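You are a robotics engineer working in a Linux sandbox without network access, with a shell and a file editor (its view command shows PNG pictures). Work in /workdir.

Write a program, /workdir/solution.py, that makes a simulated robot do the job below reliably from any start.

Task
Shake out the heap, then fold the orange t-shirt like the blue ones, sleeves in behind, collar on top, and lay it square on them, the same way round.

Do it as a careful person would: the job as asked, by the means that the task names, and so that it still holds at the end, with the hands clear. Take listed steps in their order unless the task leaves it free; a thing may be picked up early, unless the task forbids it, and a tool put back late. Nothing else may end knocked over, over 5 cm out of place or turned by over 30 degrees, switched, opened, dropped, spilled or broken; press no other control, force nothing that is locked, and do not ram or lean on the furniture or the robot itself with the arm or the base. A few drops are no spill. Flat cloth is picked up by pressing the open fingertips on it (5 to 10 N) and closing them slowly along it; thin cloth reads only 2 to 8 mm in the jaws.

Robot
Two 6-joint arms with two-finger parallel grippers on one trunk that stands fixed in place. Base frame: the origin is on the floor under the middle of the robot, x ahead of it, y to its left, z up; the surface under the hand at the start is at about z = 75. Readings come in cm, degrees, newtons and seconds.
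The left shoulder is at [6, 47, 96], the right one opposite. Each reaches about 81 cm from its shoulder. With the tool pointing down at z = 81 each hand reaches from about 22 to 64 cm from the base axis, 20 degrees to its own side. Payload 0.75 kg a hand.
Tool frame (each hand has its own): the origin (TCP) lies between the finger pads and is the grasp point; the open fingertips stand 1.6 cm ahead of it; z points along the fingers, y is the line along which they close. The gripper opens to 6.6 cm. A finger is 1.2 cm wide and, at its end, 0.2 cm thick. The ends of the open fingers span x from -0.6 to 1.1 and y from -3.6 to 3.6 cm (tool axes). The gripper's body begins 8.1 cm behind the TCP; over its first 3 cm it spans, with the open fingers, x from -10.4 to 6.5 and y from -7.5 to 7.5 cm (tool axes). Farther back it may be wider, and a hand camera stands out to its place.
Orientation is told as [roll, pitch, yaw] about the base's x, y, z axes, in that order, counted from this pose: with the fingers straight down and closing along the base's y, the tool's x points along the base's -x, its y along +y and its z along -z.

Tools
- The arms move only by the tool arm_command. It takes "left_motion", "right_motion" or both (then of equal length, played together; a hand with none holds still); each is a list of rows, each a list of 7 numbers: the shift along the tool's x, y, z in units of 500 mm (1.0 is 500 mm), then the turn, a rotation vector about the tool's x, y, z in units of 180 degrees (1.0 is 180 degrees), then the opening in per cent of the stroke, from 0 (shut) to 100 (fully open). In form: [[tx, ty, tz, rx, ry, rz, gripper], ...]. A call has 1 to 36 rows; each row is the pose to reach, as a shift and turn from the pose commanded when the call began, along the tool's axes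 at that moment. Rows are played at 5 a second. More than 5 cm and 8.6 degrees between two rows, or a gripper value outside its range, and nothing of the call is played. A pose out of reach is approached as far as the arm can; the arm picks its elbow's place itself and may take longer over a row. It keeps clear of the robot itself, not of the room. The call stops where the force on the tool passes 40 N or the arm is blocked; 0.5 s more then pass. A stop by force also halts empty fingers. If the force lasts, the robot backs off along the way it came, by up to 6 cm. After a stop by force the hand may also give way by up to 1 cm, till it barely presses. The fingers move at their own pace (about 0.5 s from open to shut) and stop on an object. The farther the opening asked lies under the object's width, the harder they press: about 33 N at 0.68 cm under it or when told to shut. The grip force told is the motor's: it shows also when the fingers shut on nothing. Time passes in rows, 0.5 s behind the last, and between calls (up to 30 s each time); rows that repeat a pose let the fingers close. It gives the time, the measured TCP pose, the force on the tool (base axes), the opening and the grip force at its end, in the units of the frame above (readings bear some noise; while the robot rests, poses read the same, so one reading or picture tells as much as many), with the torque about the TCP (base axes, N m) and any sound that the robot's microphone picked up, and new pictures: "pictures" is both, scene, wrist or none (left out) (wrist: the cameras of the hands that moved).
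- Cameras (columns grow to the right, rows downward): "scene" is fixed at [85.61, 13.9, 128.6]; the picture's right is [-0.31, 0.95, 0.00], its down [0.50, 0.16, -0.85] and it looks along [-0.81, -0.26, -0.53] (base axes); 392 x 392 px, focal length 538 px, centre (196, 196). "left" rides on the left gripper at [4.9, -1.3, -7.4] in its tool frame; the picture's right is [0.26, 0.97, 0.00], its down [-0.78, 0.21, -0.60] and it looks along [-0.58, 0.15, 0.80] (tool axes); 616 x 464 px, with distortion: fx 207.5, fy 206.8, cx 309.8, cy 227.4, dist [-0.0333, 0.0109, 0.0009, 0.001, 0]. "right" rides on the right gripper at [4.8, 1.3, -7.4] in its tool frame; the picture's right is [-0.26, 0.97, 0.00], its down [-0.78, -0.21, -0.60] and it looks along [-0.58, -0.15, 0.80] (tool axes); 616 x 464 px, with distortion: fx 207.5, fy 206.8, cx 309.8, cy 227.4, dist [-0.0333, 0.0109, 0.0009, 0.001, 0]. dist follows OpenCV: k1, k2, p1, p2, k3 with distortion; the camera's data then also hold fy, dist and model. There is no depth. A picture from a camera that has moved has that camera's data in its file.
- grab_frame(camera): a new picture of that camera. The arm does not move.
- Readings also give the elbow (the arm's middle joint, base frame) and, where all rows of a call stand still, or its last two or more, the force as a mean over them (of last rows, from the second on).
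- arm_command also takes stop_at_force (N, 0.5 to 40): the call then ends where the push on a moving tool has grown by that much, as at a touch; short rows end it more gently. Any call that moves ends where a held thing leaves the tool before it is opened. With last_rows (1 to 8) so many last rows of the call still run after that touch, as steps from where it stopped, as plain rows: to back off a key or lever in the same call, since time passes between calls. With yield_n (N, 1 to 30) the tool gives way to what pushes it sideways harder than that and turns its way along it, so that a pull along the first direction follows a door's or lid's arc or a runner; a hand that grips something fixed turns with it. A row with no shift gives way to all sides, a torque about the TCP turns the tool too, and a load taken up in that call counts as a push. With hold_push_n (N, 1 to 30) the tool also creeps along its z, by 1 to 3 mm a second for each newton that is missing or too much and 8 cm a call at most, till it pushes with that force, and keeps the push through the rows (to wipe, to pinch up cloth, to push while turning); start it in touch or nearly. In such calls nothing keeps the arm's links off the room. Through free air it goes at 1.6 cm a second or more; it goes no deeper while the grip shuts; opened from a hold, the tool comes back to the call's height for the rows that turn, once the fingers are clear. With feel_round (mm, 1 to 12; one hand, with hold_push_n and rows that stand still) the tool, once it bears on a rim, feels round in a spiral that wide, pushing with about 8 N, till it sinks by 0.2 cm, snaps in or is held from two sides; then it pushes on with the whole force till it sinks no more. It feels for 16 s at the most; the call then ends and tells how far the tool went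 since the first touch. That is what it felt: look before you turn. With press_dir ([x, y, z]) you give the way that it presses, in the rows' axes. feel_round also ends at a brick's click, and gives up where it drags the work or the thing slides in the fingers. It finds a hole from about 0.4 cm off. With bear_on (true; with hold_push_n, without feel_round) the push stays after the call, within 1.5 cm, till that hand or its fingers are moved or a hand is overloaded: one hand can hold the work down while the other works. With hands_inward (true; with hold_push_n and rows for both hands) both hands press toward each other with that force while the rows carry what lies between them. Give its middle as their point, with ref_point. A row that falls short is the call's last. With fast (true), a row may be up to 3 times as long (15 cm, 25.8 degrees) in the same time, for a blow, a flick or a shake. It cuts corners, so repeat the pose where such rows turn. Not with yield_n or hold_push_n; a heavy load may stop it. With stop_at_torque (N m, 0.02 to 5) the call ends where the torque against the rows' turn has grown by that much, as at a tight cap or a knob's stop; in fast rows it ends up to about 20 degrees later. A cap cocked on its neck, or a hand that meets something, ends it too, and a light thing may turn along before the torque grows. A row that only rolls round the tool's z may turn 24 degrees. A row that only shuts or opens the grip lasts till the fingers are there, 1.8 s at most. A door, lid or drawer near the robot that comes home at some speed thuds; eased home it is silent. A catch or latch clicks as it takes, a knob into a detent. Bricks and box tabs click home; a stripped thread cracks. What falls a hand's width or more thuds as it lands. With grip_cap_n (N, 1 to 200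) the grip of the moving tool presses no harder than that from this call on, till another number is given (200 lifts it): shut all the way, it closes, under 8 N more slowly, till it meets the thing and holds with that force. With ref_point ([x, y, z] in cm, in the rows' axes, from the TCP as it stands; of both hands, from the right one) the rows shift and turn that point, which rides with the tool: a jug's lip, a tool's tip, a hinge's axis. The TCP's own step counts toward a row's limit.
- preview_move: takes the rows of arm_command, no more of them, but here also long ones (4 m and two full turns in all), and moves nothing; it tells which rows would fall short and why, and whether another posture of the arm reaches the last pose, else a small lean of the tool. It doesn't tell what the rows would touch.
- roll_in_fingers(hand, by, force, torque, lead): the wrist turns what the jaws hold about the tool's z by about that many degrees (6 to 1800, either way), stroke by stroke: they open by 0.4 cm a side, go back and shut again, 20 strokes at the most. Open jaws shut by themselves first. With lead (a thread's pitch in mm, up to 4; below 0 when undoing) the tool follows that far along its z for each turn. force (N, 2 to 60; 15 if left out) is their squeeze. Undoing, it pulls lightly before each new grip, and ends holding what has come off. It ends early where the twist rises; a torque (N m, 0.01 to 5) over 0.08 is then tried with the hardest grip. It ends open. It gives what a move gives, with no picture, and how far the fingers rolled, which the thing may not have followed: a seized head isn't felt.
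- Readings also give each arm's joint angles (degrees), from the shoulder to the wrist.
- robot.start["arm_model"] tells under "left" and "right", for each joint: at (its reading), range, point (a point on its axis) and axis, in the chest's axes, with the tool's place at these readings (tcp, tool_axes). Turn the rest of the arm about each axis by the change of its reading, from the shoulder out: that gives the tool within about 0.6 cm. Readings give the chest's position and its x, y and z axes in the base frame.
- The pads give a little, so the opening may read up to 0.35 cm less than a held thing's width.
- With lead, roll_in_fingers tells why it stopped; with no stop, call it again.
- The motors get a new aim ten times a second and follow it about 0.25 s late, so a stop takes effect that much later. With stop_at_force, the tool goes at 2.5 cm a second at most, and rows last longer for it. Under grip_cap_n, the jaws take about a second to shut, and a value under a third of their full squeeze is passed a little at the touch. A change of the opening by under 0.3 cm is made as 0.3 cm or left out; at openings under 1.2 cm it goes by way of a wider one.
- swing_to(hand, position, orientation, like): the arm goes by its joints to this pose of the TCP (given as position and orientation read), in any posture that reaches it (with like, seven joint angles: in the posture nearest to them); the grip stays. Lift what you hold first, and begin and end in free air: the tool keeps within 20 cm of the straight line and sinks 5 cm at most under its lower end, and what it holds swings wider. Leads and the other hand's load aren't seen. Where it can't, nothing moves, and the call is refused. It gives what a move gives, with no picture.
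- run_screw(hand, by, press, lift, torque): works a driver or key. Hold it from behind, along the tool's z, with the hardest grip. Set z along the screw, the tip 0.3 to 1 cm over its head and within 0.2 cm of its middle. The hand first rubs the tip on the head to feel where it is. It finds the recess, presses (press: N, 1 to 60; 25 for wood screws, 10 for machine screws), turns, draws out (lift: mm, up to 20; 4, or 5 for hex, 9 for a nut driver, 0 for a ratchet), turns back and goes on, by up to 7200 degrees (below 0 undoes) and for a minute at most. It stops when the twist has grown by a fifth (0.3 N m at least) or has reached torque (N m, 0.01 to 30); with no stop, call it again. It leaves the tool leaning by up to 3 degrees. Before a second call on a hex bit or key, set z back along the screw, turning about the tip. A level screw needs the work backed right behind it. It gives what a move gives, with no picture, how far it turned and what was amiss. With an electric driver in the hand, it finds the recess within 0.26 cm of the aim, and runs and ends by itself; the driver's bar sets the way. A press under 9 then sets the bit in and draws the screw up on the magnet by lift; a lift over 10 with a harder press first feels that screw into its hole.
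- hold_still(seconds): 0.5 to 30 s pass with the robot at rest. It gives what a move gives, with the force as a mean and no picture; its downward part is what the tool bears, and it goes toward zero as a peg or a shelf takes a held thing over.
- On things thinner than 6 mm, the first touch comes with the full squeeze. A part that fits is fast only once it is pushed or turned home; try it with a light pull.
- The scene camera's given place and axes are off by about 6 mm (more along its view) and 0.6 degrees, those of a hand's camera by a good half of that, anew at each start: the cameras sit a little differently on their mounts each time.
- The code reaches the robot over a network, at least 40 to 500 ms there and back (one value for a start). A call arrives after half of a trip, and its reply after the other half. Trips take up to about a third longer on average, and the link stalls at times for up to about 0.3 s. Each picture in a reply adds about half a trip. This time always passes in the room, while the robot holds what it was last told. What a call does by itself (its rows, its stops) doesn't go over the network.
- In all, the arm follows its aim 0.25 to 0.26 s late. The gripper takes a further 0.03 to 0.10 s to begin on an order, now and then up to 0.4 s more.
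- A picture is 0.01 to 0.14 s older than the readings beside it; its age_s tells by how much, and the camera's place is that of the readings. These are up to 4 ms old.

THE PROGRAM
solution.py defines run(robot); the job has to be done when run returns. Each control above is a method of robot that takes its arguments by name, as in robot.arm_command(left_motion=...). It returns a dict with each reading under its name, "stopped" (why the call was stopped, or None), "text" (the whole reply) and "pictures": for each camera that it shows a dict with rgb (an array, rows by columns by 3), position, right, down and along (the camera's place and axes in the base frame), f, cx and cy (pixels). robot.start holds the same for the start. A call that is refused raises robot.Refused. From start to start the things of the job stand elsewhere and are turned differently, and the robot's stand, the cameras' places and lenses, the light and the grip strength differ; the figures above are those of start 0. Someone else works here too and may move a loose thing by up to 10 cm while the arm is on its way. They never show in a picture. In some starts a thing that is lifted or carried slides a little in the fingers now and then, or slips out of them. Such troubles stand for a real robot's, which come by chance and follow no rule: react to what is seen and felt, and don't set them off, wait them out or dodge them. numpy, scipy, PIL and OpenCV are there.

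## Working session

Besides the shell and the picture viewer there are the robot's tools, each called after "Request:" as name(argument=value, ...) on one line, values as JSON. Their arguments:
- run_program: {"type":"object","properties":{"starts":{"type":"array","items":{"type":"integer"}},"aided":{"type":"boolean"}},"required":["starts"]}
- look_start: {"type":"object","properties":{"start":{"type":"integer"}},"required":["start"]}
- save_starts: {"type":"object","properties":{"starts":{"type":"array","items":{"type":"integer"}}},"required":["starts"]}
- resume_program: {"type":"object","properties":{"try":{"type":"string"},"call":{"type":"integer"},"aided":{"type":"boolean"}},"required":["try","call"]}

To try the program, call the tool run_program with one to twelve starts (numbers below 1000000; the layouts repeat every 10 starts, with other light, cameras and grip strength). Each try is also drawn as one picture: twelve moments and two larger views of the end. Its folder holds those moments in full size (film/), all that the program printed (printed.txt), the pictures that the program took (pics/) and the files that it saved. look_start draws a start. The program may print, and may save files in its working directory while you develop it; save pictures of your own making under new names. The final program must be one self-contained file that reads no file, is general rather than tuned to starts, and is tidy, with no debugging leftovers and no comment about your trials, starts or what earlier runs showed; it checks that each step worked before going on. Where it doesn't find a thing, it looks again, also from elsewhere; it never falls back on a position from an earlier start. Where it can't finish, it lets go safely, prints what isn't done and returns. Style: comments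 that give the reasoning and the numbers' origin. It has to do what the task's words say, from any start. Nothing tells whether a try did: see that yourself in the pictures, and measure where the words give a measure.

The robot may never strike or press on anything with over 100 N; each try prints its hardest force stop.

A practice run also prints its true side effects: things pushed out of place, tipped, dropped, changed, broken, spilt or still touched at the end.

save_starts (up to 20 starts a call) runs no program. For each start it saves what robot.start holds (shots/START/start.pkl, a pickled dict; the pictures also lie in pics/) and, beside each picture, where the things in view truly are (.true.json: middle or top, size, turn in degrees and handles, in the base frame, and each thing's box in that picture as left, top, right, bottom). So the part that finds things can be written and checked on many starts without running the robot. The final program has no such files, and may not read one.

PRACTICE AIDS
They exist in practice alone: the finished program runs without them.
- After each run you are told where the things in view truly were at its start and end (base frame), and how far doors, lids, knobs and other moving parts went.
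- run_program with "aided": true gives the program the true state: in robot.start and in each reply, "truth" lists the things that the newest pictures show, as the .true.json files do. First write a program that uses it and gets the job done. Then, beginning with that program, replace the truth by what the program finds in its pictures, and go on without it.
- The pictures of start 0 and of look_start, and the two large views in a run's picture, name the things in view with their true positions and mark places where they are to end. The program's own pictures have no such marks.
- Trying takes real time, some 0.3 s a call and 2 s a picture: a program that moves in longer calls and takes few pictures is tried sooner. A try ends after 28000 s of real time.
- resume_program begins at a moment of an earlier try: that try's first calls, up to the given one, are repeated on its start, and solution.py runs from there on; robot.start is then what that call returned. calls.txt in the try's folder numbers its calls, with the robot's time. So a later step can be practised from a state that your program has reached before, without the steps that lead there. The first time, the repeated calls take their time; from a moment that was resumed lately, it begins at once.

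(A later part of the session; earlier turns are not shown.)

```bash
cd /workdir; cat src/50_job.py
```

```text
# ---------------------------------------------------------------- the job

# Right-hand poses (x, y, z, yaw, lean, toward) that work every joint and
# together see the whole table.
LOOKOUTS = [(30, -20, 108, 0, 0, 0), (40, -15, 100, 45, 10, 45), (36, -18, 100, 90, 30, 90),
            (45, -20, 100, 185, 10, 45), (38, -40, 100, 0, 0, 0), (30, -25, 112, 30, 15, 30)]


# Points to hang the shirt from, as (u, v) and the way that their edge faces.
SHOULDERS, BESIDE_COLLAR, HEM = (-3.3, 11.2, 1), (-2.0, 8.5, 1), (-LENGTH, 10.5, -1)
END_LEAN = 10

# Half widths to fold to. The blue shirts are 16.3 cm wide, and the loops of the
# side folds spread by 0.7 cm under the upper half. The hem is to lie hidden.
HALF, HEM_HALF = 7.6, 7.1
PILE_HEIGHT = 4.0

# The towed corner's height by the way it has still to go. At 14 cm the edges
# behind it clear the pile, so they don't shove the top shirt, while the last
# corner still rests on the table, so the layers don't fall apart.
CLIMB = [(0, PILE_HEIGHT + 2.5), (4, 10), (10, 14), (22, 14), (36, 3.5)]


def bluntness(mask, points, radius):
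    """The share of cloth in a disc round each point: a half on an edge, a quarter at a corner."""
    return MAP.sample(cv2.filter2D(np.float32(mask), -1, disc(radius) / disc(radius).sum()), points)


def end_bite(mask, point):
    """A bite on the outline at this point, closing toward the cloth next to it."""
    cloth = MAP.xy[mask]
    near = cloth[np.linalg.norm(cloth - point, axis=1) < 5]
    return Bite(point, azimuth(near.mean(0) - point), 2.6, 3.8)


class Job:
    def __init__(self, robot):
        self.hands = Hands(robot)
        self.free = None     # map of the table's clear parts
        self.bench = None    # middle of the place where the shirt is folded
        self.shirt = None    # where the shirt was last seen
        self.pile = None     # the top blue shirt as it was last seen
        self.picks = 0       # how often the heap has been picked at

    # ------------------------------------------------------------ looking round

    def look_round(self, shift):
        """Calibrate the arms, find shirt and pile, and choose the place to fold."""
        hands, views = self.hands, []
        for hand in HANDS:
            for lookout in LOOKOUTS:
                hands.move(hands.alone({hand: [hands.mirrored(hand, *lookout).moved(shift)]}), rest=1)
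                views.append(hands.view(hand))
        marks, miss = calibrate(list(hands.arms.values()), views)
        if marks < 100 or miss > 1.5:
            raise Trouble("the arms could not be calibrated")
        sight = Sight(views, 1.0)
        shirt, pile = sight.piece("orange"), sight.piece("blue")
        if min(area(shirt), area(pile)) < 50:
            raise Trouble("the shirt or the pile is not to be seen")
        self.shirt = MAP.xy[shirt].mean(0)
        # The heap's picture spills over the table round it.
        spill = np.uint8((sight.votes["orange"] > 0) & (MAP.distance(shirt) < 6))
        self.free = np.zeros(MAP.shape, bool)
        self.note_free(sight.bare | (cv2.dilate(spill | shirt, disc(1)) > 0))
        self.choose_bench()
        self.look_at_pile(MAP.xy[pile].mean(0))

    def note_free(self, mask):
        """Add to the clear table; specks and seams under 1.6 cm don't count as things."""
        self.free |= mask
        self.hands.room = MAP.distance(cv2.morphologyEx(np.uint8(self.free), cv2.MORPH_CLOSE, disc(0.8)) == 0)

    def choose_bench(self):
        """The place where the flat shirt, collar away, has room and its far end is in reach."""
        hands, edge = self.hands, Lay.EDGE + [LENGTH / 2, 0]

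        def cost(centre):
            cramped = np.maximum(2.2 - MAP.sample(hands.room, centre + edge), 0)
            # A hand pinches up to 71 cm from its shoulder, but awkwardly beyond 65.
            far = [np.linalg.norm(centre + (14, 5.5 * SIDE[hand]) - hands.arms[hand].shoulder[:2])
                   for hand in HANDS]
            return ((cramped ** 2).sum() + 0.15 * max(max(far) - 65, 0) ** 2
                    + 0.4 * abs(centre[0] - 42) + 0.05 * abs(centre[1]))

        # Nearer than x = 38, the robot's stand is in the way of the hands at the hem.
        self.bench = min((np.array([x, y], float) for x in np.arange(38, 46, 0.5) for y in range(-14, 15)),
                         key=cost)

    def look(self, size=1.0):
        """Survey the shirt where it should be, and from farther off if it is not there."""
        for centre, spread in ((self.shirt, size), (self.bench, 1.6), (self.pile.frame.origin, 1.6)):
            for _ in range(2):
                sight = Sight(self.hands.survey(centre, spread))
                mask = sight.piece("orange")
                if area(mask) < 50:
                    break
                self.shirt = MAP.xy[mask].mean(0)
                if np.linalg.norm(self.shirt - centre) < 12:
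                    break
                centre, spread = self.shirt, size
            if area(mask) >= 50:
                return sight
        raise Trouble("the shirt is not to be seen")

    def pile_hand(self, xy):
        return "right" if xy[1] < self.bench[1] else "left"

    def pile_views(self, xy):
        """Three views round the pile, which only one hand reaches."""
        hands, hand = self.hands, self.pile_hand(xy)
        views = []
        for yaw in (105, 15, -75):
            hands.move(hands.alone({hand: [hands.overlook(hand, xy, -SIDE[hand] * yaw, 36, 0)]}), rest=1)
            views.append(hands.view(hand))
        return views

    def look_at_pile(self, xy):
        """Measure the pile, from right above it, and note the clear table round it."""
        for _ in range(3):
            views = self.pile_views(xy)
            self.pile = Packet(views, "blue", np.arange(3, 4.6, 0.5))
            if np.linalg.norm(self.pile.frame.origin - xy) < 5:
                self.note_free(Sight(views).bare)
                return
            xy = self.pile.frame.origin
        raise Trouble("the pile cannot be measured")

    def floor(self, xy):
        """Height of what the shirt lies on at a place."""
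        return PILE_HEIGHT if self.pile.gap(xy) < 1 else 0.0

    # ------------------------------------------------------------ shaking out

    def pick_from_heap(self, mask):
        """Pinch an end that sticks out of the heap; another one at each new attempt."""
        points = outline(mask)[::3]
        order = np.argsort(bluntness(mask, points, 7) + 0.004 * points[:, 0])
        ends = []
        for point in points[order]:
            if all(np.linalg.norm(point - end) > 8 for end in ends):
                ends.append(point)
        ends = np.roll(ends[:3], -self.picks, 0)
        self.picks += 1
        for end in ends:
            for hand in sorted(HANDS, key=lambda h: -SIDE[h] * (end - self.shirt)[1]):
                try:
                    stance = self.hands.stance(hand, end_bite(mask, end), height=self.floor(end))
                except OutOfReach:
                    continue
                return hand, self.hands.pinch({hand: stance}, clearance=7, alone=True)[hand]
        raise Trouble("no end of the heap is within reach")

    def aloft(self, hand, dx, dy, height, lean, yaw=None):
        """A holding pose over the bench; dy counts toward the hand's own side."""
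        inward = -90 * SIDE[hand]
        return tip_pose(at(self.bench + [dx, SIDE[hand] * dy], height),
                        attitude(inward if yaw is None else yaw, lean, inward))

    def trail(self, hand, held):
        """Shake the shirt by one point and lay its lowest end out toward the other hand."""
        hands, other = self.hands, OTHER[hand]
        # It hangs up to 42 cm long.
        hands.carry({hand: [held.moved(15 * UP), self.aloft(hand, -6, 0, 47, 45)]})
        hands.shake([hand])
        hands.carry({hand: [self.aloft(hand, -6, *row) for row in
                            ((-11, 45, 55), (-10, 39, 50), (19, 17, 30))]}, step=3.5, rest=1)
        spot = self.bench + [-6, SIDE[other] * 12]
        views = [hands.views_from({other: hands.overlook(other, spot + shift, SIDE[hand] * yaw, 28)})[0]
                 for shift, yaw in (((0, 0), 105), ((4, 0), 15))]
        mask = Sight(views).piece("orange")
        if area(mask) < 20:
            raise Trouble("the trailing end is not to be seen")
        points = outline(mask)
        # What lies behind the holding hand is only the picture of the raised cloth.
        offsets = points - hands.pose(hand).tip[:2]
        length = np.linalg.norm(offsets, axis=1) * (SIDE[other] * offsets[:, 1] > 0)
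        # A sleeve may lie aside, a little shorter than the shoulder; its tip is the sharper.
        tip = points[(length - 25 * bluntness(mask, points, 5)).argmax()]
        return end_bite(mask, tip), length.max()

    def shake_out(self, hand, held):
        """Open the heap: the lowest point of a hanging cloth is always one of its ends.

        Held by two opposite ends, a hem corner and a sleeve, the shirt hangs
        folded once along that line, and laid down it shows both shoulders.
        """
        hands = self.hands
        self.shirt = self.bench + [-4, 0]
        for _ in range(3):
            bite, length = self.trail(hand, held)
            other = OTHER[hand]
            if length > 24:
                break
            # A short trail means that the first point was no end: change over to the new one.
            hands.carry({hand: [self.aloft(hand, -6, 21, 8, 30)]})
            hands.let_go({hand: [0, 0]})
            hand, held = other, hands.pinch({other: hands.stance(other, bite)}, alone=True)[other]
        else:
            raise Trouble("the shirt does not hang long")
        held = hands.pinch({other: hands.stance(other, bite)})[other]
        hands.carry({other: [held.moved(12 * UP)]})
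        # The ends are 41 cm apart, less the two pinches.
        hands.carry({h: [self.aloft(h, -2, 17.5, 33, 45)] for h in HANDS})
        hands.shake(HANDS)
        hands.carry({h: [self.aloft(h, dx, 17.5, height, 30) for dx, height in
                         ((11, 29), (10, 23), (-13, 3))] for h in HANDS}, step=4, rest=1)
        hands.let_go({h: [0, 2 * SIDE[h]] for h in HANDS}, 4.0)

    def hang_and_lay(self, lay, u, v, outward):
        """Lift the shirt by two points of its top or bottom edge, shake it and lay it collar away.

        outward is 1 for the shoulders and -1 for the hem.
        """
        hands = self.hands
        edges = sorted((lay.edge_at((u, side * v), (outward, 0)) for side in (1, -1)), key=lambda p: -p[1])
        edges = dict(zip(HANDS, edges))
        inward = lay.frame.angle + 90 + 90 * outward
        stances = {h: hands.stance(h, Bite(edges[h], inward, 2.3, 3.5), edges[OTHER[h]])
                   for h in HANDS}
        held = hands.pinch(stances)
        self.shirt = self.bench
        line = held["left"].tip - held["right"].tip
        half = np.linalg.norm(line) / 2
        yaws = {h: yaw_of(held[h].axes) + 90 - azimuth(line) for h in HANDS}
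        drop = (LENGTH + u if outward > 0 else -u) - 1.5

        def both(rows):
            return {h: [self.aloft(h, dx, half, height, lean, yaws[h]) for dx, height, lean in rows]
                    for h in HANDS}

        hands.carry({h: [held[h].moved(10 * UP)] for h in HANDS})
        hands.carry(both([(-5, drop + 9, 45)]), rest=2)
        hands.shake(HANDS)
        # The low edge touches down just short of its place and is drawn 3 cm, which smooths it.
        # The hands straighten up on the way: leaning in, they would curl the sleeves under.
        path = [(-2, drop + 6, 30), (-1.5, drop, 25), (0.45 * drop, 0.48 * drop, END_LEAN),
                (drop - 3.5, 4, END_LEAN), (drop - 0.5, 1.5, END_LEAN)]
        hands.carry(both([(outward * (along - LENGTH / 2), *rest) for along, *rest in path]), step=4, rest=1)
        hands.let_go({h: [2 * outward, SIDE[h]] for h in HANDS}, 4.0)

    def hang(self, lay, count):
        """Hang the shirt from an edge that shows and can be reached; tell whether one could.

        A fold that lies in a pinch stays in, so the points change with the count of hangs.
        """
        options = [(lay.shows_shoulders, *points) for points in (SHOULDERS, BESIDE_COLLAR)]
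        options = options[::-1] if count == 2 else options
        for shows, *points in [*options, (lay.shows_hem, *HEM)]:
            try:
                if shows and abs(lay.frame.u[0]) > 0.5:
                    self.hang_and_lay(lay, *points)
                    return True
            except OutOfReach:
                pass
        return False

    def pick_to_turn(self, lay):
        """Pinch the hem's corner of a shirt that lies face up and collar away.

        Laid collar away by both hands, it would always come face up again.
        Shaken out by this corner it swaps sides, as the right hand takes the left one.
        """
        points = outline(lay.mask)
        corner = points[np.linalg.norm(points - lay.frame.place((-LENGTH - 2, 14.4)), axis=1).argmin()]
        stance = self.hands.stance("right", end_bite(lay.mask, corner))
        return "right", self.hands.pinch({"right": stance}, alone=True)["right"]

    def spread(self):
        """Bring the shirt to lie flat on the bench, face down and collar away."""
        hangs, turning = 0, False
        for _ in range(10):
            lay = Lay(self.look())
            away = lay.frame.u[0] > 0.95 and lay.near(self.bench)
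            if away and lay.flat and not lay.face_up:
                return lay
            try:
                turning = away and lay.face_up and lay.shows_hem and not turning
                hangs += 1
                if turning or hangs > 4 or not self.hang(lay, hangs - 1):
                    hangs = 0
                    self.shake_out(*(self.pick_to_turn(lay) if turning else self.pick_from_heap(lay.mask)))
            except Trouble as trouble:
                self.recover(trouble)
        raise Trouble("the shirt does not come to lie flat")

    # ------------------------------------------------------------ folding

    def fold_in(self, frame, side, edge, end, apex):
        """Take a point of one side's edge over to end; both are (u, v) in the shirt's axes."""
        hands, inward = self.hands, frame.angle - 90 * side

        def stretch(hand):
            # Pinching takes more reach than laying down, for which the hand may lean farther.
            return (np.linalg.norm(frame.place([edge, end]) - hands.arms[hand].shoulder[:2], axis=1) + (4, 0)).max()

        hand = min(HANDS, key=stretch)
        stance = hands.stance(hand, Bite(frame.place(edge), inward, 2.5, 3.5))
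        held = hands.pinch({hand: stance}, alone=True)
        hands.turn_over(held, {hand: tip_pose(at(frame.place(end), 2), held[hand].axes)}, apex)
        hands.let_go({hand: 1.5 * heading(inward)}, 2.0)

    def fold_sides(self, lay):
        """Fold the sleeves and then the hem's corners onto the back; give the strip's outline.

        An edge that lay at v comes to lie at 2 * half - v, and the fold's loop
        and the bite take up some more.
        """
        frame, mask = lay.frame, lay.mask
        for _ in range(5):
            points, folds = frame.local(outline(mask)), []
            for side in (1, -1):
                tip = points[(side * points[:, 1] - 0.1 * points[:, 0]).argmax()]
                low = points[points[:, 0] < -24]
                if not len(low):
                    raise Trouble("the shirt has not stayed flat")
                corner = low[(side * low[:, 1] - 0.5 * low[:, 0]).argmax()]
                if side * tip[1] > 15:
                    reach = (side * tip[1] + 20.3) / 2
                    folds.append((side, tip, (-9.3, side * (2 * HALF + 3.2 - reach)), 9))
                elif (side * low[:, 1]).max() > HALF + 0.6:
                    # The whole fingertip has to come on the cloth, so 2.5 cm up from the corner.
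                    above = low[np.abs(low[:, 0] - corner[0] - 2.5) < 1]
                    edge = above[(side * above[:, 1]).argmax()] if len(above) else corner
                    folds.append((side, edge, (2.8 - LENGTH, side * (2 * HEM_HALF + 1.2 - 12.4)), 4))
            if not folds:
                return mask
            for fold in folds:
                try:
                    self.fold_in(frame, *fold)
                except Missed as trouble:
                    print(f"Trying again: {trouble}.")
            mask = self.look().piece("orange")
        raise Trouble("the sides do not stay folded in")

    def fold_half(self, frame, mask):
        """Lay the shoulders over onto the hem, the collar's tips a little past it."""
        hands = self.hands
        points = frame.local(MAP.xy[mask])
        upper = points[(points[:, 0] < -4) & (points[:, 0] > -16), 1]
        middle, half = (upper.max() + upper.min()) / 2, np.ptp(upper) / 2
        top, hem = points[:, 0].max(), points[np.abs(points[:, 1] - middle) < 5, 0].min()
        if abs(middle) > 1.5 or abs(half - HALF) > 1.5 or abs(top - hem - LENGTH) > 2.5:
            raise Trouble("the strip is not straight")
        edges, ends = {}, {}
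        for hand, side in SIDE.items():
            v = middle + side * (half - 1.7)
            u = points[np.abs(points[:, 1] - v) < 0.3, 0].max()
            edges[hand] = frame.place((u, v))
            ends[hand] = frame.place((hem - 1.8 + (top - u) + 2.5, v))
        stances, lands = {}, {}
        for hand in HANDS:
            bite = Bite(edges[hand], frame.angle + 180, 4.2, 5.2)
            stances[hand] = hands.stance(hand, bite, edges[OTHER[hand]])
            lands[hand] = hands.landing(hand, ends[hand], yaw_of(stances[hand][0].axes), ends[OTHER[hand]])
        hands.turn_over(hands.pinch(stances), lands, 12)
        hands.let_go({hand: -1.5 * frame.u for hand in HANDS}, 2.5)
        self.shirt = frame.place((hem + LENGTH / 4, middle))

    def look_at_packet(self):
        packet = Packet(self.look(0.5).views, "orange", np.arange(1, 4, 0.5))
        if not packet.neat(self.pile):
            raise Trouble("the shirt is not folded neatly")
        return packet

    # ------------------------------------------------------------ onto the pile

    def take_corner(self, hand, packet, side, height=0.0):
        """Pinch all layers at a corner of the fold; give the pose and the tow from there."""
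        hands, frame = self.hands, packet.frame
        edge = frame.place(packet.size / 2 * (-1, side) + (0.3, -2.4 * side))
        bite = Bite(edge, frame.angle - 15 * side, 4.2, 5.4)
        stance = hands.stance(hand, bite, height=height, slack=15)
        held = hands.pinch({hand: stance}, clearance=5, alone=True)[hand]
        # Let go, the gathered corner springs out to 2 cm from the fingertips.
        return held, Tow(packet, np.array([2.0 - packet.size[0] / 2, frame.local(held.tip[:2])[1]]))

    def tow_onto_pile(self, packet):
        hands, pile = self.hands, self.pile
        hand = self.pile_hand(pile.frame.origin)
        # Fold over fold: the collar's end is soft and its length less sure.
        goal = Frame(pile.frame.place(((packet.size[0] - pile.size[0]) / 2 + 0.2, 0)), pile.frame.angle)
        held, tow = self.take_corner(hand, packet, -np.sign(goal.local(self.bench)[1]))
        room = np.where(pile.gap(MAP.xy) < 6, 9.0, hands.room)
        frames = tow.best_way(goal, room, pile, hands.arms[hand].shoulder[:2])
        self.shirt = (self.bench + goal.origin) / 2
        hands.carry({hand: tow.poses(frames, yaw_of(held.axes), CLIMB)}, step=3.4, rest=1)
        hands.let_go({hand: -0.5 * goal.u}, 4.0)

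    def lay_on_pile(self):
        packet = self.look_at_packet()
        self.look_at_pile(self.pile.frame.origin)
        self.tow_onto_pile(packet)

    # ------------------------------------------------------------ the whole job

    def recover(self, trouble):
        """Put down what the hands hold, open them and take them up."""
        print(f"Trying again: {trouble}.")
        self.let_go_safely()

    def let_go_safely(self):
        hands = self.hands
        poses = {hand: hands.pose(hand) for hand in HANDS}
        down = {hand: [tip_pose(at(pose.tip[:2], self.floor(pose.tip[:2]) + 3), attitude(yaw_of(pose.axes)))]
                for hand, pose in poses.items() if hands.holds(hand)}
        if down:
            hands.move(down, step=3)
        hands.let_go({hand: (0, 0) for hand in HANDS if hand in down or poses[hand].tip[2] < TABLE_Z + 15}, 4.0)

    def do(self):
        self.look_round((0, 0, 0))
        for _ in range(4):
            try:
                lay = self.spread()
                self.fold_half(lay.frame, self.fold_sides(lay))
                self.lay_on_pile()
                return
            except Trouble as trouble:
                self.recover(trouble)
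```

```bash
cd /workdir; cat src/10_geom.py src/20_vision.py src/25_colour.py
```

```text
import itertools
from dataclasses import dataclass, replace

import cv2
import numpy as np
from scipy import ndimage
from scipy.spatial import cKDTree
from scipy.spatial.transform import Rotation

HANDS = ("left", "right")
SIDE = {"left": 1, "right": -1}
OTHER = {"left": "right", "right": "left"}
TABLE_Z = 75.0
TIP = 1.6       # the fingertips stand this far ahead of the TCP
STROKE = 6.6    # opening of the gripper at 100 per cent
UP = np.array([0.0, 0.0, 1.0])
TOOL_DOWN = np.diag([-1.0, 1.0, -1.0])


class Trouble(Exception):
    """A step did not work; the caller looks again and decides anew."""


class OutOfReach(Trouble):
    """No pose was found for a pinch; nothing has moved."""


class Missed(Trouble):
    """A pinch came up empty; the cloth lies about as it did."""


# ---------------------------------------------------------------- geometry

def unit(v):
    v = np.asarray(v, float)
    return v / np.linalg.norm(v, axis=-1, keepdims=True)


def heading(degrees):
    return np.array([np.cos(np.radians(degrees)), np.sin(np.radians(degrees))])


def azimuth(v):
    return float(np.degrees(np.arctan2(v[1], v[0])))


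def wrap(degrees):
    return (degrees + 180.0) % 360.0 - 180.0


def turn(rotvec):
    return cv2.Rodrigues(np.asarray(rotvec, float))[0]


def rotvec(matrix):
    return Rotation.from_matrix(matrix).as_rotvec()


def at(xy, height):
    """The point over xy at this height above the table."""
    return np.array([xy[0], xy[1], TABLE_Z + height])


def attitude(yaw, lean=0.0, toward=0.0):
    """Tool axes: fingers down and yawed, then leaning toward an azimuth."""
    dx, dy = heading(toward)
    return (turn(np.radians(lean) * np.array([dy, -dx, 0.0]))
            @ turn(np.radians(yaw) * UP) @ TOOL_DOWN)


@dataclass(frozen=True)
class Pose:
    """Place and axes of a TCP, and the opening of its fingers in cm."""
    p: np.ndarray
    axes: np.ndarray
    opening: float = 0.0

    def moved(self, shift):
        return replace(self, p=self.p + np.asarray(shift, float))

    def opened(self, opening):
        return replace(self, opening=opening)

    @property
    def tip(self):
        return self.p + TIP * self.axes[:, 2]


def tip_pose(tip, axes, opening=0.0):
    """The pose that puts the point between the fingertips at tip."""
    return Pose(np.asarray(tip, float) - TIP * axes[:, 2], axes, opening)


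# Corners of the gripper's rails, camera and motor housing, from the fingertips.
BULK = np.array([[x, sign * y, -9.7] for x, y in ((3.5, 7.5), (-3.5, 7.5), (6.5, 3), (-10.4, 3))
                 for sign in (1, -1)])


def bulk(pose):
    return pose.tip + BULK @ pose.axes.T


def swing(a, b):
    """The shortest turn, as a rotation vector, that takes direction a to b."""
    axis = np.cross(a, b)
    return axis * np.arctan2(np.linalg.norm(axis), a @ b) / (np.linalg.norm(axis) + 1e-12)


def blend(a, b, part, long_way=False):
    """The pose this part of the way from a to b; the wrist may roll the long way round."""
    lean = swing(a.axes[:, 2], b.axes[:, 2])
    roll = rotvec((turn(lean) @ a.axes).T @ b.axes)[2]
    if long_way:
        roll -= np.copysign(2 * np.pi, roll)
    return tip_pose(a.tip + part * (b.tip - a.tip),
                    turn(part * lean) @ a.axes @ turn(part * roll * UP),
                    a.opening + part * (b.opening - a.opening))


class Arm:
    """Kinematics of one arm, with the errors that its readings leave out.

    errors holds six joint offsets, a turn and a shift of the camera on its
    mount (tool axes) and a shift of the arm's foot; radians and cm.
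    """

    ERROR_SPREAD = np.r_[np.radians([1.2, 0.6, 0.8, 3, 3, 3]), np.radians([0.35] * 3),
                         [0.25] * 3, 0.8, 0.8, 0.3]

    def __init__(self, model, chest, chest_axes):
        to_base = np.array(chest_axes, float).T
        self.joints = [i for i, axis in enumerate(model["axis"]) if any(axis)]
        self.rest = np.radians(model["at"])[self.joints]
        self.limits = np.radians(model["range"])[self.joints]
        self.points = np.array(model["point"])[self.joints] @ to_base.T + chest
        self.directions = unit(np.array(model["axis"])[self.joints] @ to_base.T)
        self.tcp = to_base @ model["tcp"] + chest
        self.tool = turn(rotvec(to_base @ np.array(model["tool_axes"]).T))
        self.shoulder = self.points[1]
        self.hand_length = np.linalg.norm(self.tcp - self.points[4])
        self.length = (np.linalg.norm(self.points[2] - self.points[1])
                       + np.linalg.norm(self.points[4] - self.points[2]))
        # The shoulder's stop keeps the upper arm above the level; 2 degrees are spared.
        self.lowest_rise = (np.arcsin(unit(self.points[2] - self.shoulder)[2])
                            - (self.limits[1, 1] - self.rest[1]) + np.radians(2))
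        self.errors = np.zeros(len(self.ERROR_SPREAD))

    def forward(self, q):
        """TCP, tool axes and each joint's point and direction at these angles."""
        r, t = np.eye(3), np.zeros(3)
        points, directions = [], []
        for point, direction, angle in zip(self.points, self.directions, q - self.rest):
            points.append(r @ point + t)
            directions.append(r @ direction)
            step = turn(direction * angle)
            t, r = t + r @ (point - step @ point), r @ step
        return r @ self.tcp + t, r @ self.tool, np.array(points), np.array(directions)

    def inverse(self, p, axes, q):
        """Angles near q that give this pose (damped least squares), or None."""
        for _ in range(40):
            here, tool, points, directions = self.forward(q)
            miss = np.r_[p - here, 20 * cv2.Rodrigues(axes @ tool.T)[0].ravel()]
            if np.linalg.norm(miss) < 0.02:
                return q
            jac = np.vstack([np.cross(directions, here - points).T, 20 * directions.T])
            step = jac.T @ np.linalg.solve(jac @ jac.T + 0.3 * np.eye(6), miss)
            q = q + step * min(1.0, 0.4 / np.abs(step).max())
        return None

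    def readings_for(self, pose, q):
        """The joint readings at which the hand truly has this pose, or None."""
        offsets = self.errors[:6]
        q = self.inverse(pose.p - self.errors[12:], pose.axes, q + offsets)
        if q is None:
            return None
        q = q - offsets
        inside = (q > self.limits[:, 0] + 0.01) & (q < self.limits[:, 1] - 0.01)
        return q if inside.all() else None

    def corrected(self, q, p, axes):
        """Where a frame on the hand truly is that reads as p, axes at angles q."""
        read_p, read_axes = self.forward(q)[:2]
        true_p, true_axes = self.forward(q + self.errors[:6])[:2]
        change = true_axes @ read_axes.T
        return true_p + self.errors[12:] + change @ (p - read_p), change @ axes

    def reaches(self, pose):
        """Whether the pose leaves 1.5 cm of stretch and 8 degrees of wrist bend to spare."""
        wrist = pose.p - self.hand_length * pose.axes[:, 2] - self.shoulder
        distance = np.linalg.norm(wrist)
        if distance > self.length - 1.5:
            return False
        # Upper arm and forearm are equally long, and the elbow is up.
        slope, bend = np.arcsin(wrist[2] / distance), np.arccos(distance / self.length)
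        forearm = np.r_[np.cos(slope - bend) * unit(wrist[:2]), np.sin(slope - bend)]
        return (slope + bend > self.lowest_rise
                and forearm @ pose.axes[:, 2] > np.cos(self.limits[4, 1] - np.radians(8)))

    def eased(self, pose):
        """The nearest pose in reach: leaned, and raised if its body would then touch the table."""
        for _ in range(4):
            leaned = self.leaned(pose)
            lack = TABLE_Z + 2.5 - bulk(leaned)[:, 2].min()
            if lack < 0.1:
                break
            pose = pose.moved(0.7 * lack * UP)
        return leaned

    def leaned(self, pose):
        """The pose, leaned away from the shoulder about the fingertips as far as reach needs."""
        if self.reaches(pose):
            return pose
        full = swing(pose.axes[:, 2], unit(pose.tip - self.shoulder))
        low, high = 0.0, 1.0
        for _ in range(9):
            part = (low + high) / 2
            if self.reaches(tip_pose(pose.tip, turn(part * full) @ pose.axes)):
                high = part
            else:
                low = part
        return tip_pose(pose.tip, turn(high * full) @ pose.axes, pose.opening)

    def posture(self, pose):
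        """Joint readings for the pose with the wrist rolled either way, or None."""
        for roll in (0.0, 2.0, -2.0):
            q = self.readings_for(pose, np.r_[self.rest[:5], roll])
            if q is not None:
                return q
        return None


# ---------------------------------------------------------------- pictures

class Grid:
    """A map of the table seen from above: x runs up the rows, y to the left."""

    def __init__(self, x_range, y_range, per_cm):
        self.far, self.left, self.per_cm = x_range[1], y_range[1], per_cm
        xs = np.arange(x_range[1], x_range[0], -1 / per_cm)
        ys = np.arange(y_range[1], y_range[0], -1 / per_cm)
        self.xy = np.stack(np.meshgrid(xs, ys, indexing="ij"), -1)
        self.shape = self.xy.shape[:2]

    def place(self, pixels):
        """Table coordinates of (column, row) pairs."""
        return np.array([self.far, self.left]) - np.asarray(pixels, float)[..., ::-1] / self.per_cm

    def pixel(self, xy):
        return ((np.array([self.far, self.left]) - xy) * self.per_cm)[..., ::-1]

    def sample(self, image, xy):
        columns, rows = np.moveaxis(self.pixel(np.asarray(xy, float)), -1, 0)
        return ndimage.map_coordinates(image.astype(np.float32), [rows, columns],
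                                       order=1, mode="nearest")

    def draw(self, polygon):
        image = np.zeros(self.shape, np.uint8)
        cv2.fillPoly(image, [np.round(16 * self.pixel(polygon)).astype(np.int32)], 1, shift=4)
        return image > 0

    def distance(self, mask):
        """Distance in cm from the mask's outline, below zero inside it."""
        def outside(m):
            return cv2.distanceTransform((~m).astype(np.uint8), cv2.DIST_L2, 5)
        return (outside(mask) - outside(~mask)) / self.per_cm


# The area that both arms work in, with a margin for what lies about it.
MAP = Grid((14, 80), (-72, 48), 5)

# The part of a hand's picture that its shut fingers hide, with a margin, as
# shares of the picture's width and height.
FINGERS = np.array([[0.503, 0.37], [0.32, 0.41], [0.18, 0.49], [0.14, 0.80], [0.04, 1.0],
                    [0.97, 1.0], [0.87, 0.80], [0.83, 0.49], [0.69, 0.41]])


class View:
    """One picture of a hand's camera and the arm's angles when it was taken."""

    def __init__(self, picture, arm, angles):
        self.rgb = picture["rgb"]
        self.colours = colours(self.rgb)
        self.arm, self.angles = arm, angles
        self.lens = np.array([[picture["f"], 0, picture["cx"]],
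                              [0, picture.get("fy", picture["f"]), picture["cy"]], [0, 0, 1]])
        self.dist = np.array(picture.get("dist", np.zeros(5)), float)
        self.read_p = np.array(picture["position"], float)
        self.read_axes = turn(rotvec(np.array([picture[k] for k in ("right", "down", "along")]).T))
        self.clear = np.ones(self.rgb.shape[:2], np.uint8)
        cv2.fillPoly(self.clear, [np.int32(FINGERS * self.clear.shape[::-1])], 0)
        self.locate()

    def locate(self):
        """Take up the arm's present calibration."""
        tool = self.arm.forward(self.angles)[1]
        errors = self.arm.errors
        self.p, self.axes = self.arm.corrected(self.angles, self.read_p + tool @ errors[9:12],
                                               turn(tool @ errors[6:9]) @ self.read_axes)

    def pixels(self, points):
        """Where points show in the picture; far outside it if they don't."""
        x, y, z = np.moveaxis((points - self.p) @ self.axes, -1, 0)
        x, y = x / np.maximum(z, 1e-3), y / np.maximum(z, 1e-3)
        r2 = np.minimum(x * x + y * y, 9.0)
        k1, k2, p1, p2, k3 = self.dist
        gain = 1 + r2 * (k1 + r2 * (k2 + r2 * k3))
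        bent = np.stack([x * gain + 2 * p1 * x * y + p2 * (r2 + 2 * x * x),
                         y * gain + p1 * (r2 + 2 * y * y) + 2 * p2 * x * y], -1)
        bent[r2 > 5] = -9
        return bent * np.diag(self.lens)[:2] + self.lens[:2, 2]

    def from_above(self, images, height=0.0, grid=MAP):
        """Per-pixel images of this view, laid onto the level plane at a height."""
        points = np.dstack([grid.xy, np.full(grid.shape, TABLE_Z + height)])
        where = self.pixels(points).astype(np.float32)
        return [cv2.remap(np.float32(image), where, None, cv2.INTER_LINEAR) for image in images]

    def slant(self, grid=MAP):
        """Tangent of the angle from the vertical at which each map cell is seen."""
        return np.linalg.norm(grid.xy - self.p[:2], axis=-1) / (self.p[2] - TABLE_Z)

    def rays_to(self, xy):
        """Directions, in the camera's axes, to these places on the table."""
        return unit((np.c_[xy, np.full(len(xy), TABLE_Z)] - self.p) @ self.axes)


# ---------------------------------------------------------------- colours
# Log ratios of the channels don't change with shade or exposure. As (red over
# green, blue over green), the orange cloth is about (0.65, -0.3), pale wood
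# (0.05, -0.3), brown wood (0.27, -0.75), the yellow print (0.15, -0.85) and the
# blue cloth (-0.45, 0.4); a camera's cast shifts them all by about 0.05. Print
# and brown wood are too alike to part, so print is sought only within a shirt.

def colours(rgb):
    """Masks of orange, yellow, blue, wood, and of what is dark or grey as the robot is."""
    red, green, blue = cv2.split(np.log(cv2.GaussianBlur(np.float32(rgb), (0, 0), 0.7) + 2))
    r, b = red - green, blue - green
    dark = np.maximum(red, blue) < np.log(35)
    # Both woods give 0.06 on this scale and the cloth 0.65; the limit lies midway.
    warm = (r + 0.45 * (b + 0.3) > 0.36) & (b > -0.7) & ~dark
    # The blurred rim of a red thing on wood would pass for orange.
    red_thing = cv2.erode(np.uint8(warm & (b > -0.1)), np.ones((3, 3)))
    orange = warm & (b < -0.1) & (cv2.dilate(red_thing, np.ones((9, 9))) == 0)
    return {"orange": orange,
            "yellow": (b < -0.52) & (r < 0.38) & ~dark,
            "blue": (b - r > 0.3) & (b > 0.1) & ~dark,
            "wood": (b < -0.13) & (b > -1.1) & (r > -0.1) & (r < 0.4) & ~warm & ~dark,
            "dull": dark | ((np.abs(r) < 0.15) & (np.abs(b - 0.03) < 0.15))}


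def largest_piece(mask):
    """The largest connected part of a mask, with its holes filled."""
    labels, count = ndimage.label(mask)
    if not count:
        return mask
    return ndimage.binary_fill_holes(labels == 1 + np.bincount(labels.ravel())[1:].argmax())


def disc(radius):
    size = 2 * round(radius * MAP.per_cm) + 1
    return cv2.getStructuringElement(cv2.MORPH_ELLIPSE, (size, size))


def area(mask):
    return mask.sum() / MAP.per_cm ** 2


class Sight:
    """What several views together show on a level plane.

    A thing's picture spills over the table behind it, another way in each
    view, so its outline is what all views that see a place agree on.
    """

    def __init__(self, views, height=0.5):
        self.views = views
        names = ("orange", "yellow", "blue", "wood")
        self.votes = {name: np.zeros(MAP.shape) for name in names}
        self.covered, self.seen = np.zeros(MAP.shape), np.zeros(MAP.shape)
        for view in views:
            clear, dull, *masks = view.from_above(
                [view.clear, view.colours["dull"], *(view.colours[name] for name in names)], height)
            covered = (clear > 0.99) & (view.slant() < 1.5)
            self.covered += covered
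            # Where an arm is in the way, this view has no vote.
            seen = covered & (dull < 0.5)
            self.seen += seen
            for name, mask in zip(names, masks):
                self.votes[name] += seen & (mask > 0.5)

    @property
    def bare(self):
        """Where the table's wood shows."""
        return (self.votes["wood"] > 0.5 * self.seen) & (self.seen > 0.3 * self.covered)

    def piece(self, colour):
        """Outline of the largest garment of this colour, with its print."""
        votes = self.votes[colour]
        mask = (votes > 0) & (votes >= self.seen)
        return largest_piece(cv2.morphologyEx(np.uint8(mask), cv2.MORPH_OPEN, disc(0.3)) > 0)

    def print_on(self, colour):
        """The yellow print: what all views call yellow within that garment's hull."""
        cloth = self.piece(colour)
        if not cloth.any():
            return cloth
        hull = MAP.draw(cv2.convexHull(np.float32(MAP.xy[cloth]))[:, 0])
        return largest_piece(hull & (self.seen > 0) & (self.votes["yellow"] >= self.seen))
```

```bash
cd /workdir; cat src/27_shirt.py src/28_packet.py src/29_tow.py src/30_calib.py
```

```text
# ---------------------------------------------------------------- the shirt

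@dataclass(frozen=True)
class Frame:
    """Axes on the table: u points to a garment's collar, v to the left of that."""
    origin: np.ndarray
    angle: float

    @property
    def u(self):
        return heading(self.angle)

    @property
    def v(self):
        return heading(self.angle + 90)

    def place(self, uv):
        return self.origin + np.asarray(uv, float) @ np.array([self.u, self.v])

    def local(self, xy):
        return (np.asarray(xy, float) - self.origin) @ np.array([self.u, self.v]).T


# Half the outline of the shirt laid flat, as (u, v) in cm from the middle
# between the collar's tips: nape, collar's tip, shoulder seam, the cuff's upper
# and lower corners, armpit, the hem's corner.
HALF_SHIRT = np.array([[-1.6, 0], [-1.3, 2.4], [0, 4.2], [-3.1, 10.8], [-9.3, 20.3],
                       [-15.4, 16.3], [-14.0, 12.4], [-33.5, 12.4]])
SHIRT = np.vstack([HALF_SHIRT, HALF_SHIRT[:0:-1] * [1, -1]])
LENGTH = 33.5
SHIRT_AREA = cv2.contourArea(np.float32(SHIRT))


def outline(mask):
    """Table coordinates along the mask's outline."""
    contours = cv2.findContours(np.uint8(mask), cv2.RETR_EXTERNAL, cv2.CHAIN_APPROX_NONE)[0]
    return MAP.place(max(contours, key=len)[:, 0])


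def along_polygon(polygon):
    """Points about 1 cm apart on a polygon's sides, and the outward normals there."""
    points, normals = [], []
    for a, b in zip(polygon, np.roll(polygon, -1, 0)):
        count = round(np.linalg.norm(b - a))
        points += [a + (b - a) * (i + 0.5) / count for i in range(count)]
        normals += [unit([(b - a)[1], (a - b)[0]])] * count
    return np.array(points), np.array(normals)


class Lay:
    """How the shirt lies: the flat pattern, placed so that most of its edge meets the outline.

    A folded-over part only takes away from the outline, so the cloth has to
    lie inside the pattern, while the pattern may well stand out beyond it.
    """

    EDGE, NORMALS = along_polygon(SHIRT)

    def __init__(self, sight):
        self.mask = sight.piece("orange")
        self.cloth = MAP.xy[self.mask]
        self.distance = cv2.GaussianBlur(MAP.distance(self.mask), (0, 0), 2)
        self.outward = -np.dstack(np.gradient(self.distance)) * MAP.per_cm
        self.frame = max((self.refined(frame) for frame in self.guesses()), key=self.score)
        self.matched, self.off = self.meets(self.frame)[:2]
        pattern = MAP.draw(self.frame.place(SHIRT))
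        self.overlap = area(pattern & self.mask) / area(pattern | self.mask)
        inner = MAP.distance(self.mask) < -1.0
        self.face_up = area(inner & (sight.votes["yellow"] > 0.5 * sight.seen)) > 3

    def guesses(self):
        """The best few placings of a coarse search over all turns and shifts."""
        centre = self.cloth.mean(0)
        grid = Grid(centre[0] + np.array([-45, 45]), centre[1] + np.array([-45, 45]), 1.5)
        cloth = MAP.sample(self.mask, grid.xy)
        # Summed over the pattern, the Laplacian gives the length of shared edge.
        worth = 0.2 * cloth - 5.5 * cv2.Laplacian(cv2.GaussianBlur(cloth, (0, 0), 1.5), -1)
        small = Grid((-24, 24), (-24, 24), 1.5)
        found = []
        for angle in range(0, 360, 5):
            frame = Frame(0.5 * LENGTH * heading(angle), angle)
            scores = cv2.matchTemplate(worth, np.float32(small.draw(frame.place(SHIRT))), cv2.TM_CCORR)
            _, score, _, corner = cv2.minMaxLoc(scores)
            found.append((score, Frame(frame.origin + grid.place(corner) - 24, angle)))
        return [frame for _, frame in sorted(found, key=lambda f: -f[0])[:16]]

    def meets(self, frame):
        """For each point of the pattern's edge: how well the outline runs there, and how far off."""
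        points = frame.place(self.EDGE)
        normals = frame.place(self.NORMALS) - frame.origin
        off = MAP.sample(self.distance, points)
        facing = sum(MAP.sample(self.outward[..., i], points) * normals[:, i] for i in range(2))
        return np.exp(-(off / 1.3) ** 2) * np.clip(2 * facing - 1, 0, 1), off, points, normals

    def refined(self, frame):
        for _ in range(12):
            weight, off, points, normals = self.meets(frame)
            arms = points - frame.origin
            jac = np.c_[normals, arms[:, 0] * normals[:, 1] - arms[:, 1] * normals[:, 0]]
            step = np.linalg.solve(jac.T @ (weight[:, None] * jac) + np.diag([1, 1, 100]),
                                   -jac.T @ (weight * off))
            frame = Frame(frame.origin + step[:2], wrap(frame.angle + np.degrees(step[2])))
        return frame

    def score(self, frame):
        beyond = self.mask & (MAP.distance(MAP.draw(frame.place(SHIRT))) > 1.0)
        return self.meets(frame)[0].sum() - 0.3 * area(beyond)

    def edge_at(self, uv, outward):
        """The place where the outline crosses the line through uv in this direction."""
        steps = np.arange(-4, 4, 0.1)
        line = self.frame.place(uv + steps[:, None] * unit(outward))
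        inside = np.flatnonzero(MAP.sample(self.distance, line) < 0)
        if not len(inside):
            raise Trouble("the shirt's edge is not where its pattern has it")
        return line[inside[-1]]

    def shows(self, u, v):
        """Whether the outline follows the pattern round both (u, v) and (u, -v)."""
        near = [np.linalg.norm(self.EDGE - (u, side * v), axis=1) < 2.5 for side in (1, -1)]
        return (self.score(self.frame) > 38 and self.overlap > 0.5
                and all(np.abs(self.off[part]).mean() < 1.6 for part in near))

    @property
    def shows_shoulders(self):
        return self.shows(-2.5, 9.5)

    @property
    def shows_hem(self):
        return self.shows(-LENGTH, 10.5)

    @property
    def flat(self):
        """The body has to match closely; the sleeves are tubes and may droop a little."""
        sleeve = np.abs(self.EDGE[:, 1]) > 12.5
        return (self.overlap > 0.89 and np.abs(self.off[~sleeve]).max() < 2.2
                and np.abs(self.off[sleeve]).max() < 4.0)

    def near(self, centre):
        return np.linalg.norm(self.frame.place((-LENGTH / 2, 0)) - centre) < 4.5


class Packet:
    """A folded shirt that lies face up: its height, its axes and its outline.

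    The print lies next to the fold, so it tells which end has the collar. The
    views agree on it only at its true height, which gives that height.
    """

    def __init__(self, views, colour, heights):
        sights = [Sight(views, height) for height in heights]
        prints = [sight.print_on(colour) for sight in sights]
        best = int(np.argmax([area(mask) for mask in prints]))
        if area(prints[best]) < 10:
            raise Trouble(f"no print shows on the {colour} shirt")
        self.top = heights[best]
        # Its edges are rounded, and stand out most 1 cm under the top.
        both = np.uint8(Sight(views, self.top - 1).piece(colour) | prints[best])
        self.mask = largest_piece(cv2.morphologyEx(both, cv2.MORPH_CLOSE, disc(1.4)) > 0)
        cloth, star = MAP.xy[self.mask], MAP.xy[prints[best]].mean(0)
        toward = azimuth(cloth.mean(0) - star)
        # Of all turns, the one in which the outline fills its box best.
        frames = [Frame(cloth.mean(0), toward + off) for off in np.arange(-40, 40)]
        frame = min(frames, key=lambda f: np.prod(np.diff(self.bounds(f), axis=0)))
        low, high = self.bounds(frame)
        self.frame, self.size = Frame(frame.place((low + high) / 2), frame.angle), high - low
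        self.star = self.frame.local(star)

    def neat(self, model):
        """Whether it has the model's size, fills its box and shows its print in the middle."""
        return (np.abs(self.size - model.size).max() < 3.0 and area(self.mask) > 0.85 * self.size.prod()
                and abs(self.star[1]) < 1.5)

    def corners(self):
        return self.frame.place(self.size / 2 * [[1, 1], [1, -1], [-1, -1], [-1, 1]])

    def gap(self, xy):
        """How far these places lie outside its box; below zero inside it."""
        return (np.abs(self.frame.local(xy)) - self.size / 2).max(-1)

    def bounds(self, frame):
        """Lower and upper (u, v) of the box round it, less bumps of 1 % of its area."""
        low, high = np.percentile(frame.local(MAP.xy[self.mask][::3]), [1, 99], axis=0)
        return np.array([low, high]) + np.outer([-0.02, 0.02], high - low)


# ---------------------------------------------------------------- towing

class Tow:
    """A way to draw a folded shirt along by a corner of its fold.

    Hung from one hand it would close into a cone. Drawn flat it keeps its shape
    and follows like a trailer, and corner first it rides up the pile's edges as
    a bow does.
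    """

    # A plate drawn at d from its middle turns about a point (d^2 + r^2) / d
    # behind the pinch, r being its radius of gyration: here d = 9 and r = 7.
    AXLE = 14.5

    def __init__(self, packet, pinch):
        self.packet, self.pinch = packet, pinch
        self.lead = azimuth(pinch)

    def axle(self, frame):
        return frame.place(self.pinch - self.AXLE * unit(self.pinch))

    def way(self, goal, first, last, straight):
        """The packet's frames while its axle runs along a Bezier curve and then straight on."""
        start = self.packet.frame
        a, b = heading(start.angle + self.lead), heading(goal.angle + self.lead)
        end = self.axle(goal) - straight * b
        points = np.array([self.axle(start), self.axle(start) + first * a, end - last * b, end])
        t = np.linspace(0, 1, 25)[:, None]
        axles = np.hstack([(1 - t) ** 3, 3 * t * (1 - t) ** 2, 3 * t * t * (1 - t), t ** 3]) @ points
        ahead = np.hstack([(1 - t) ** 2, 2 * t * (1 - t), t * t]) @ np.diff(points, axis=0)
        axles = np.vstack([axles, np.linspace(end, self.axle(goal), 8)[1:]])
        angles = [azimuth(v) - self.lead for v in [*ahead, *[b] * 7]]
        return [Frame(axle - self.axle(Frame(np.zeros(2), angle)), angle) for axle, angle in zip(axles, angles)]

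    def cost(self, frames, room, pile, shoulder):
        """How much a way crowds other things, pulls sideways, or meets the pile askew."""
        rim = self.packet.size / 2 * list(itertools.product((-1, 0, 1), repeat=2))
        rims = np.array([frame.place(rim) for frame in frames])
        pinches = np.array([frame.place(self.pinch) for frame in frames])
        angles = np.array([frame.angle for frame in frames])
        steps = np.linalg.norm(np.diff(pinches, axis=0), axis=1)
        crowded = np.maximum(3 - MAP.sample(room, rims), 0).max(1)
        askew = np.maximum(-pile.gap(rims), 0).max(1) * np.abs(wrap(angles - angles[-1])) / 90
        stretch = np.maximum(np.linalg.norm(pinches - shoulder, axis=1) - 68, 0)
        sideways = np.radians(wrap(np.diff(angles))) * self.AXLE / np.maximum(steps, 1e-3)
        return steps @ (0.3 + 3 * sideways ** 4 + (crowded ** 2 + 2 * askew ** 2 + 0.2 * stretch ** 2)[1:])

    def best_way(self, goal, *scene):
        ways = (self.way(goal, *shape) for shape in
                itertools.product(range(4, 45, 5), range(4, 45, 5), (8, 14, 20, 26)))
        return min(ways, key=lambda frames: self.cost(frames, *scene))

    def poses(self, frames, yaw, heights):
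        """The hand's poses, 3 cm apart, from this yaw on; heights go by the way still to go."""
        places = np.array([frame.place(self.pinch) for frame in frames[::-1]])
        to_go = np.r_[0, np.cumsum(np.linalg.norm(np.diff(places, axis=0), axis=1))]
        yaws = yaw + np.unwrap([frame.angle - frames[0].angle for frame in frames], period=360)[::-1]
        marks = np.arange(0, to_go[-1] - 2, 3)[::-1]
        xs, ys, yaws = (np.interp(marks, to_go, values) for values in (*places.T, yaws))
        return [tip_pose(at((x, y), height), attitude(turned))
                for x, y, turned, height in zip(xs, ys, yaws, np.interp(marks, *np.transpose(heights)))]


# ---------------------------------------------------------------- calibration
# The readings are off by degrees, which is centimetres on the table. Most of
# it is a fixed offset in each joint, so it can be found from the wood grain
# and marks of the table top, which have to coincide in all views.

def table_features(view):
    """Places and SIFT descriptors of marks on the table top."""
    grey = np.log(cv2.cvtColor(view.rgb, cv2.COLOR_RGB2GRAY) + 8.0)
    cloth = cv2.dilate(np.uint8(view.colours["orange"] | view.colours["blue"]), np.ones((7, 7)))
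    top, usable = view.from_above([grey, view.clear * (1 - cloth)])
    usable = np.float32((usable > 0.99) & (view.slant() < 1.5))
    # Dividing by the local contrast takes out shadows and brings up faint grain.
    level = cv2.GaussianBlur(top * usable, (0, 0), 7) / (cv2.GaussianBlur(usable, (0, 0), 7) + 1e-3)
    detail = (top - level) * usable
    detail /= np.sqrt(cv2.GaussianBlur(detail ** 2, (0, 0), 10)) + 0.015
    image = np.uint8(np.clip(128 + 45 * detail, 0, 255))
    sift = cv2.SIFT_create(contrastThreshold=0.02, edgeThreshold=15)
    found = sift.detect(image, cv2.erode(np.uint8(usable), np.ones((9, 9))))
    # All top views have the same heading, so the descriptors stay upright.
    upright = [cv2.KeyPoint(x, y, k.size, 0, k.response, k.octave)
               for (x, y), k in {k.pt: k for k in found if k.size > 2.2}.items()]
    if not upright:
        return np.zeros((0, 2)), np.zeros((0, 128), np.float32)
    upright, descriptors = sift.compute(image, upright)
    return MAP.place([k.pt for k in upright]), descriptors


def matching_marks(first, second, radius):
    """Pairs of places at which two views show the same mark."""
    (xy_a, looks_a), (xy_b, looks_b) = first, second
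    if min(len(xy_a), len(xy_b)) < 10:
        return None
    unlike = ((looks_a ** 2).sum(1)[:, None] + (looks_b ** 2).sum(1) - 2 * looks_a @ looks_b.T)
    unlike[np.linalg.norm(xy_a[:, None] - xy_b, axis=2) > radius] = 1e9
    each = np.arange(len(xy_a))
    best, second_best = np.argpartition(unlike, 1, axis=1)[:, :2].T
    # Lowe's ratio test (0.8), and each must be the other's best match.
    good = ((unlike[each, best] < 0.64 * unlike[each, second_best])
            & (unlike[each, best] < 330 ** 2) & (unlike.argmin(0)[best] == each))
    a, b = xy_a[good], xy_b[best[good]]
    if len(a) < 8:
        return None
    fitting = cv2.findHomography(a, b, cv2.RANSAC, 0.25)[1].ravel() > 0
    return (a[fitting], b[fitting]) if fitting.sum() >= 8 else None


def calibrate(arms, views):
    """Fit the arms' errors; returns the marks used and their median miss in pixels."""
    spread = np.concatenate([arm.ERROR_SPREAD for arm in arms])

    def take_up(x):
        for arm, errors in zip(arms, np.split(x * spread, len(arms))):
            arm.errors = errors
        for view in views:
            view.locate()

    def misses(x, pairs):
        take_up(x)
        result = []
        for a, b, rays_a, rays_b in pairs:
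            rays = rays_a @ a.axes.T
            marks = a.p + rays * ((TABLE_Z - a.p[2]) / rays[:, 2:])
            result.append((b.rays_to(marks[:, :2]) - rays_b) * b.lens[0, 0])
        return np.vstack(result)

    x = np.concatenate([arm.errors for arm in arms]) / spread
    # 6 degrees on each of two views 45 cm up make 10 cm; then a finer round.
    for radius in (10.0, 1.5):
        take_up(x)
        features = [table_features(view) for view in views]
        pairs = []
        for (a, marks_a), (b, marks_b) in itertools.combinations(zip(views, features), 2):
            found = matching_marks(marks_a, marks_b, radius)
            if found:
                pairs.append((a, b, a.rays_to(found[0]), b.rays_to(found[1])))
        if not pairs:
            return 0, np.inf
        for _ in range(10):
            miss = misses(x, pairs)
            jac = np.stack([(misses(x + 1e-3 * e, pairs) - miss).ravel() / 1e-3
                            for e in np.eye(len(x))], 1)
            size = np.linalg.norm(miss, axis=1)
            scale = max(0.5, 1.5 * np.median(size))
            # Cauchy weights drop shadows and things that stand above the top.
            weight = np.repeat(1 / (scale ** 2 + size ** 2) / 2, 3)
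            x = x - np.linalg.solve(jac.T @ (weight[:, None] * jac) + np.eye(len(x)),
                                    jac.T @ (weight * miss.ravel()) + x)
    size = np.linalg.norm(misses(x, pairs), axis=1)
    return int((size < 1.5).sum()), float(np.median(size))
```

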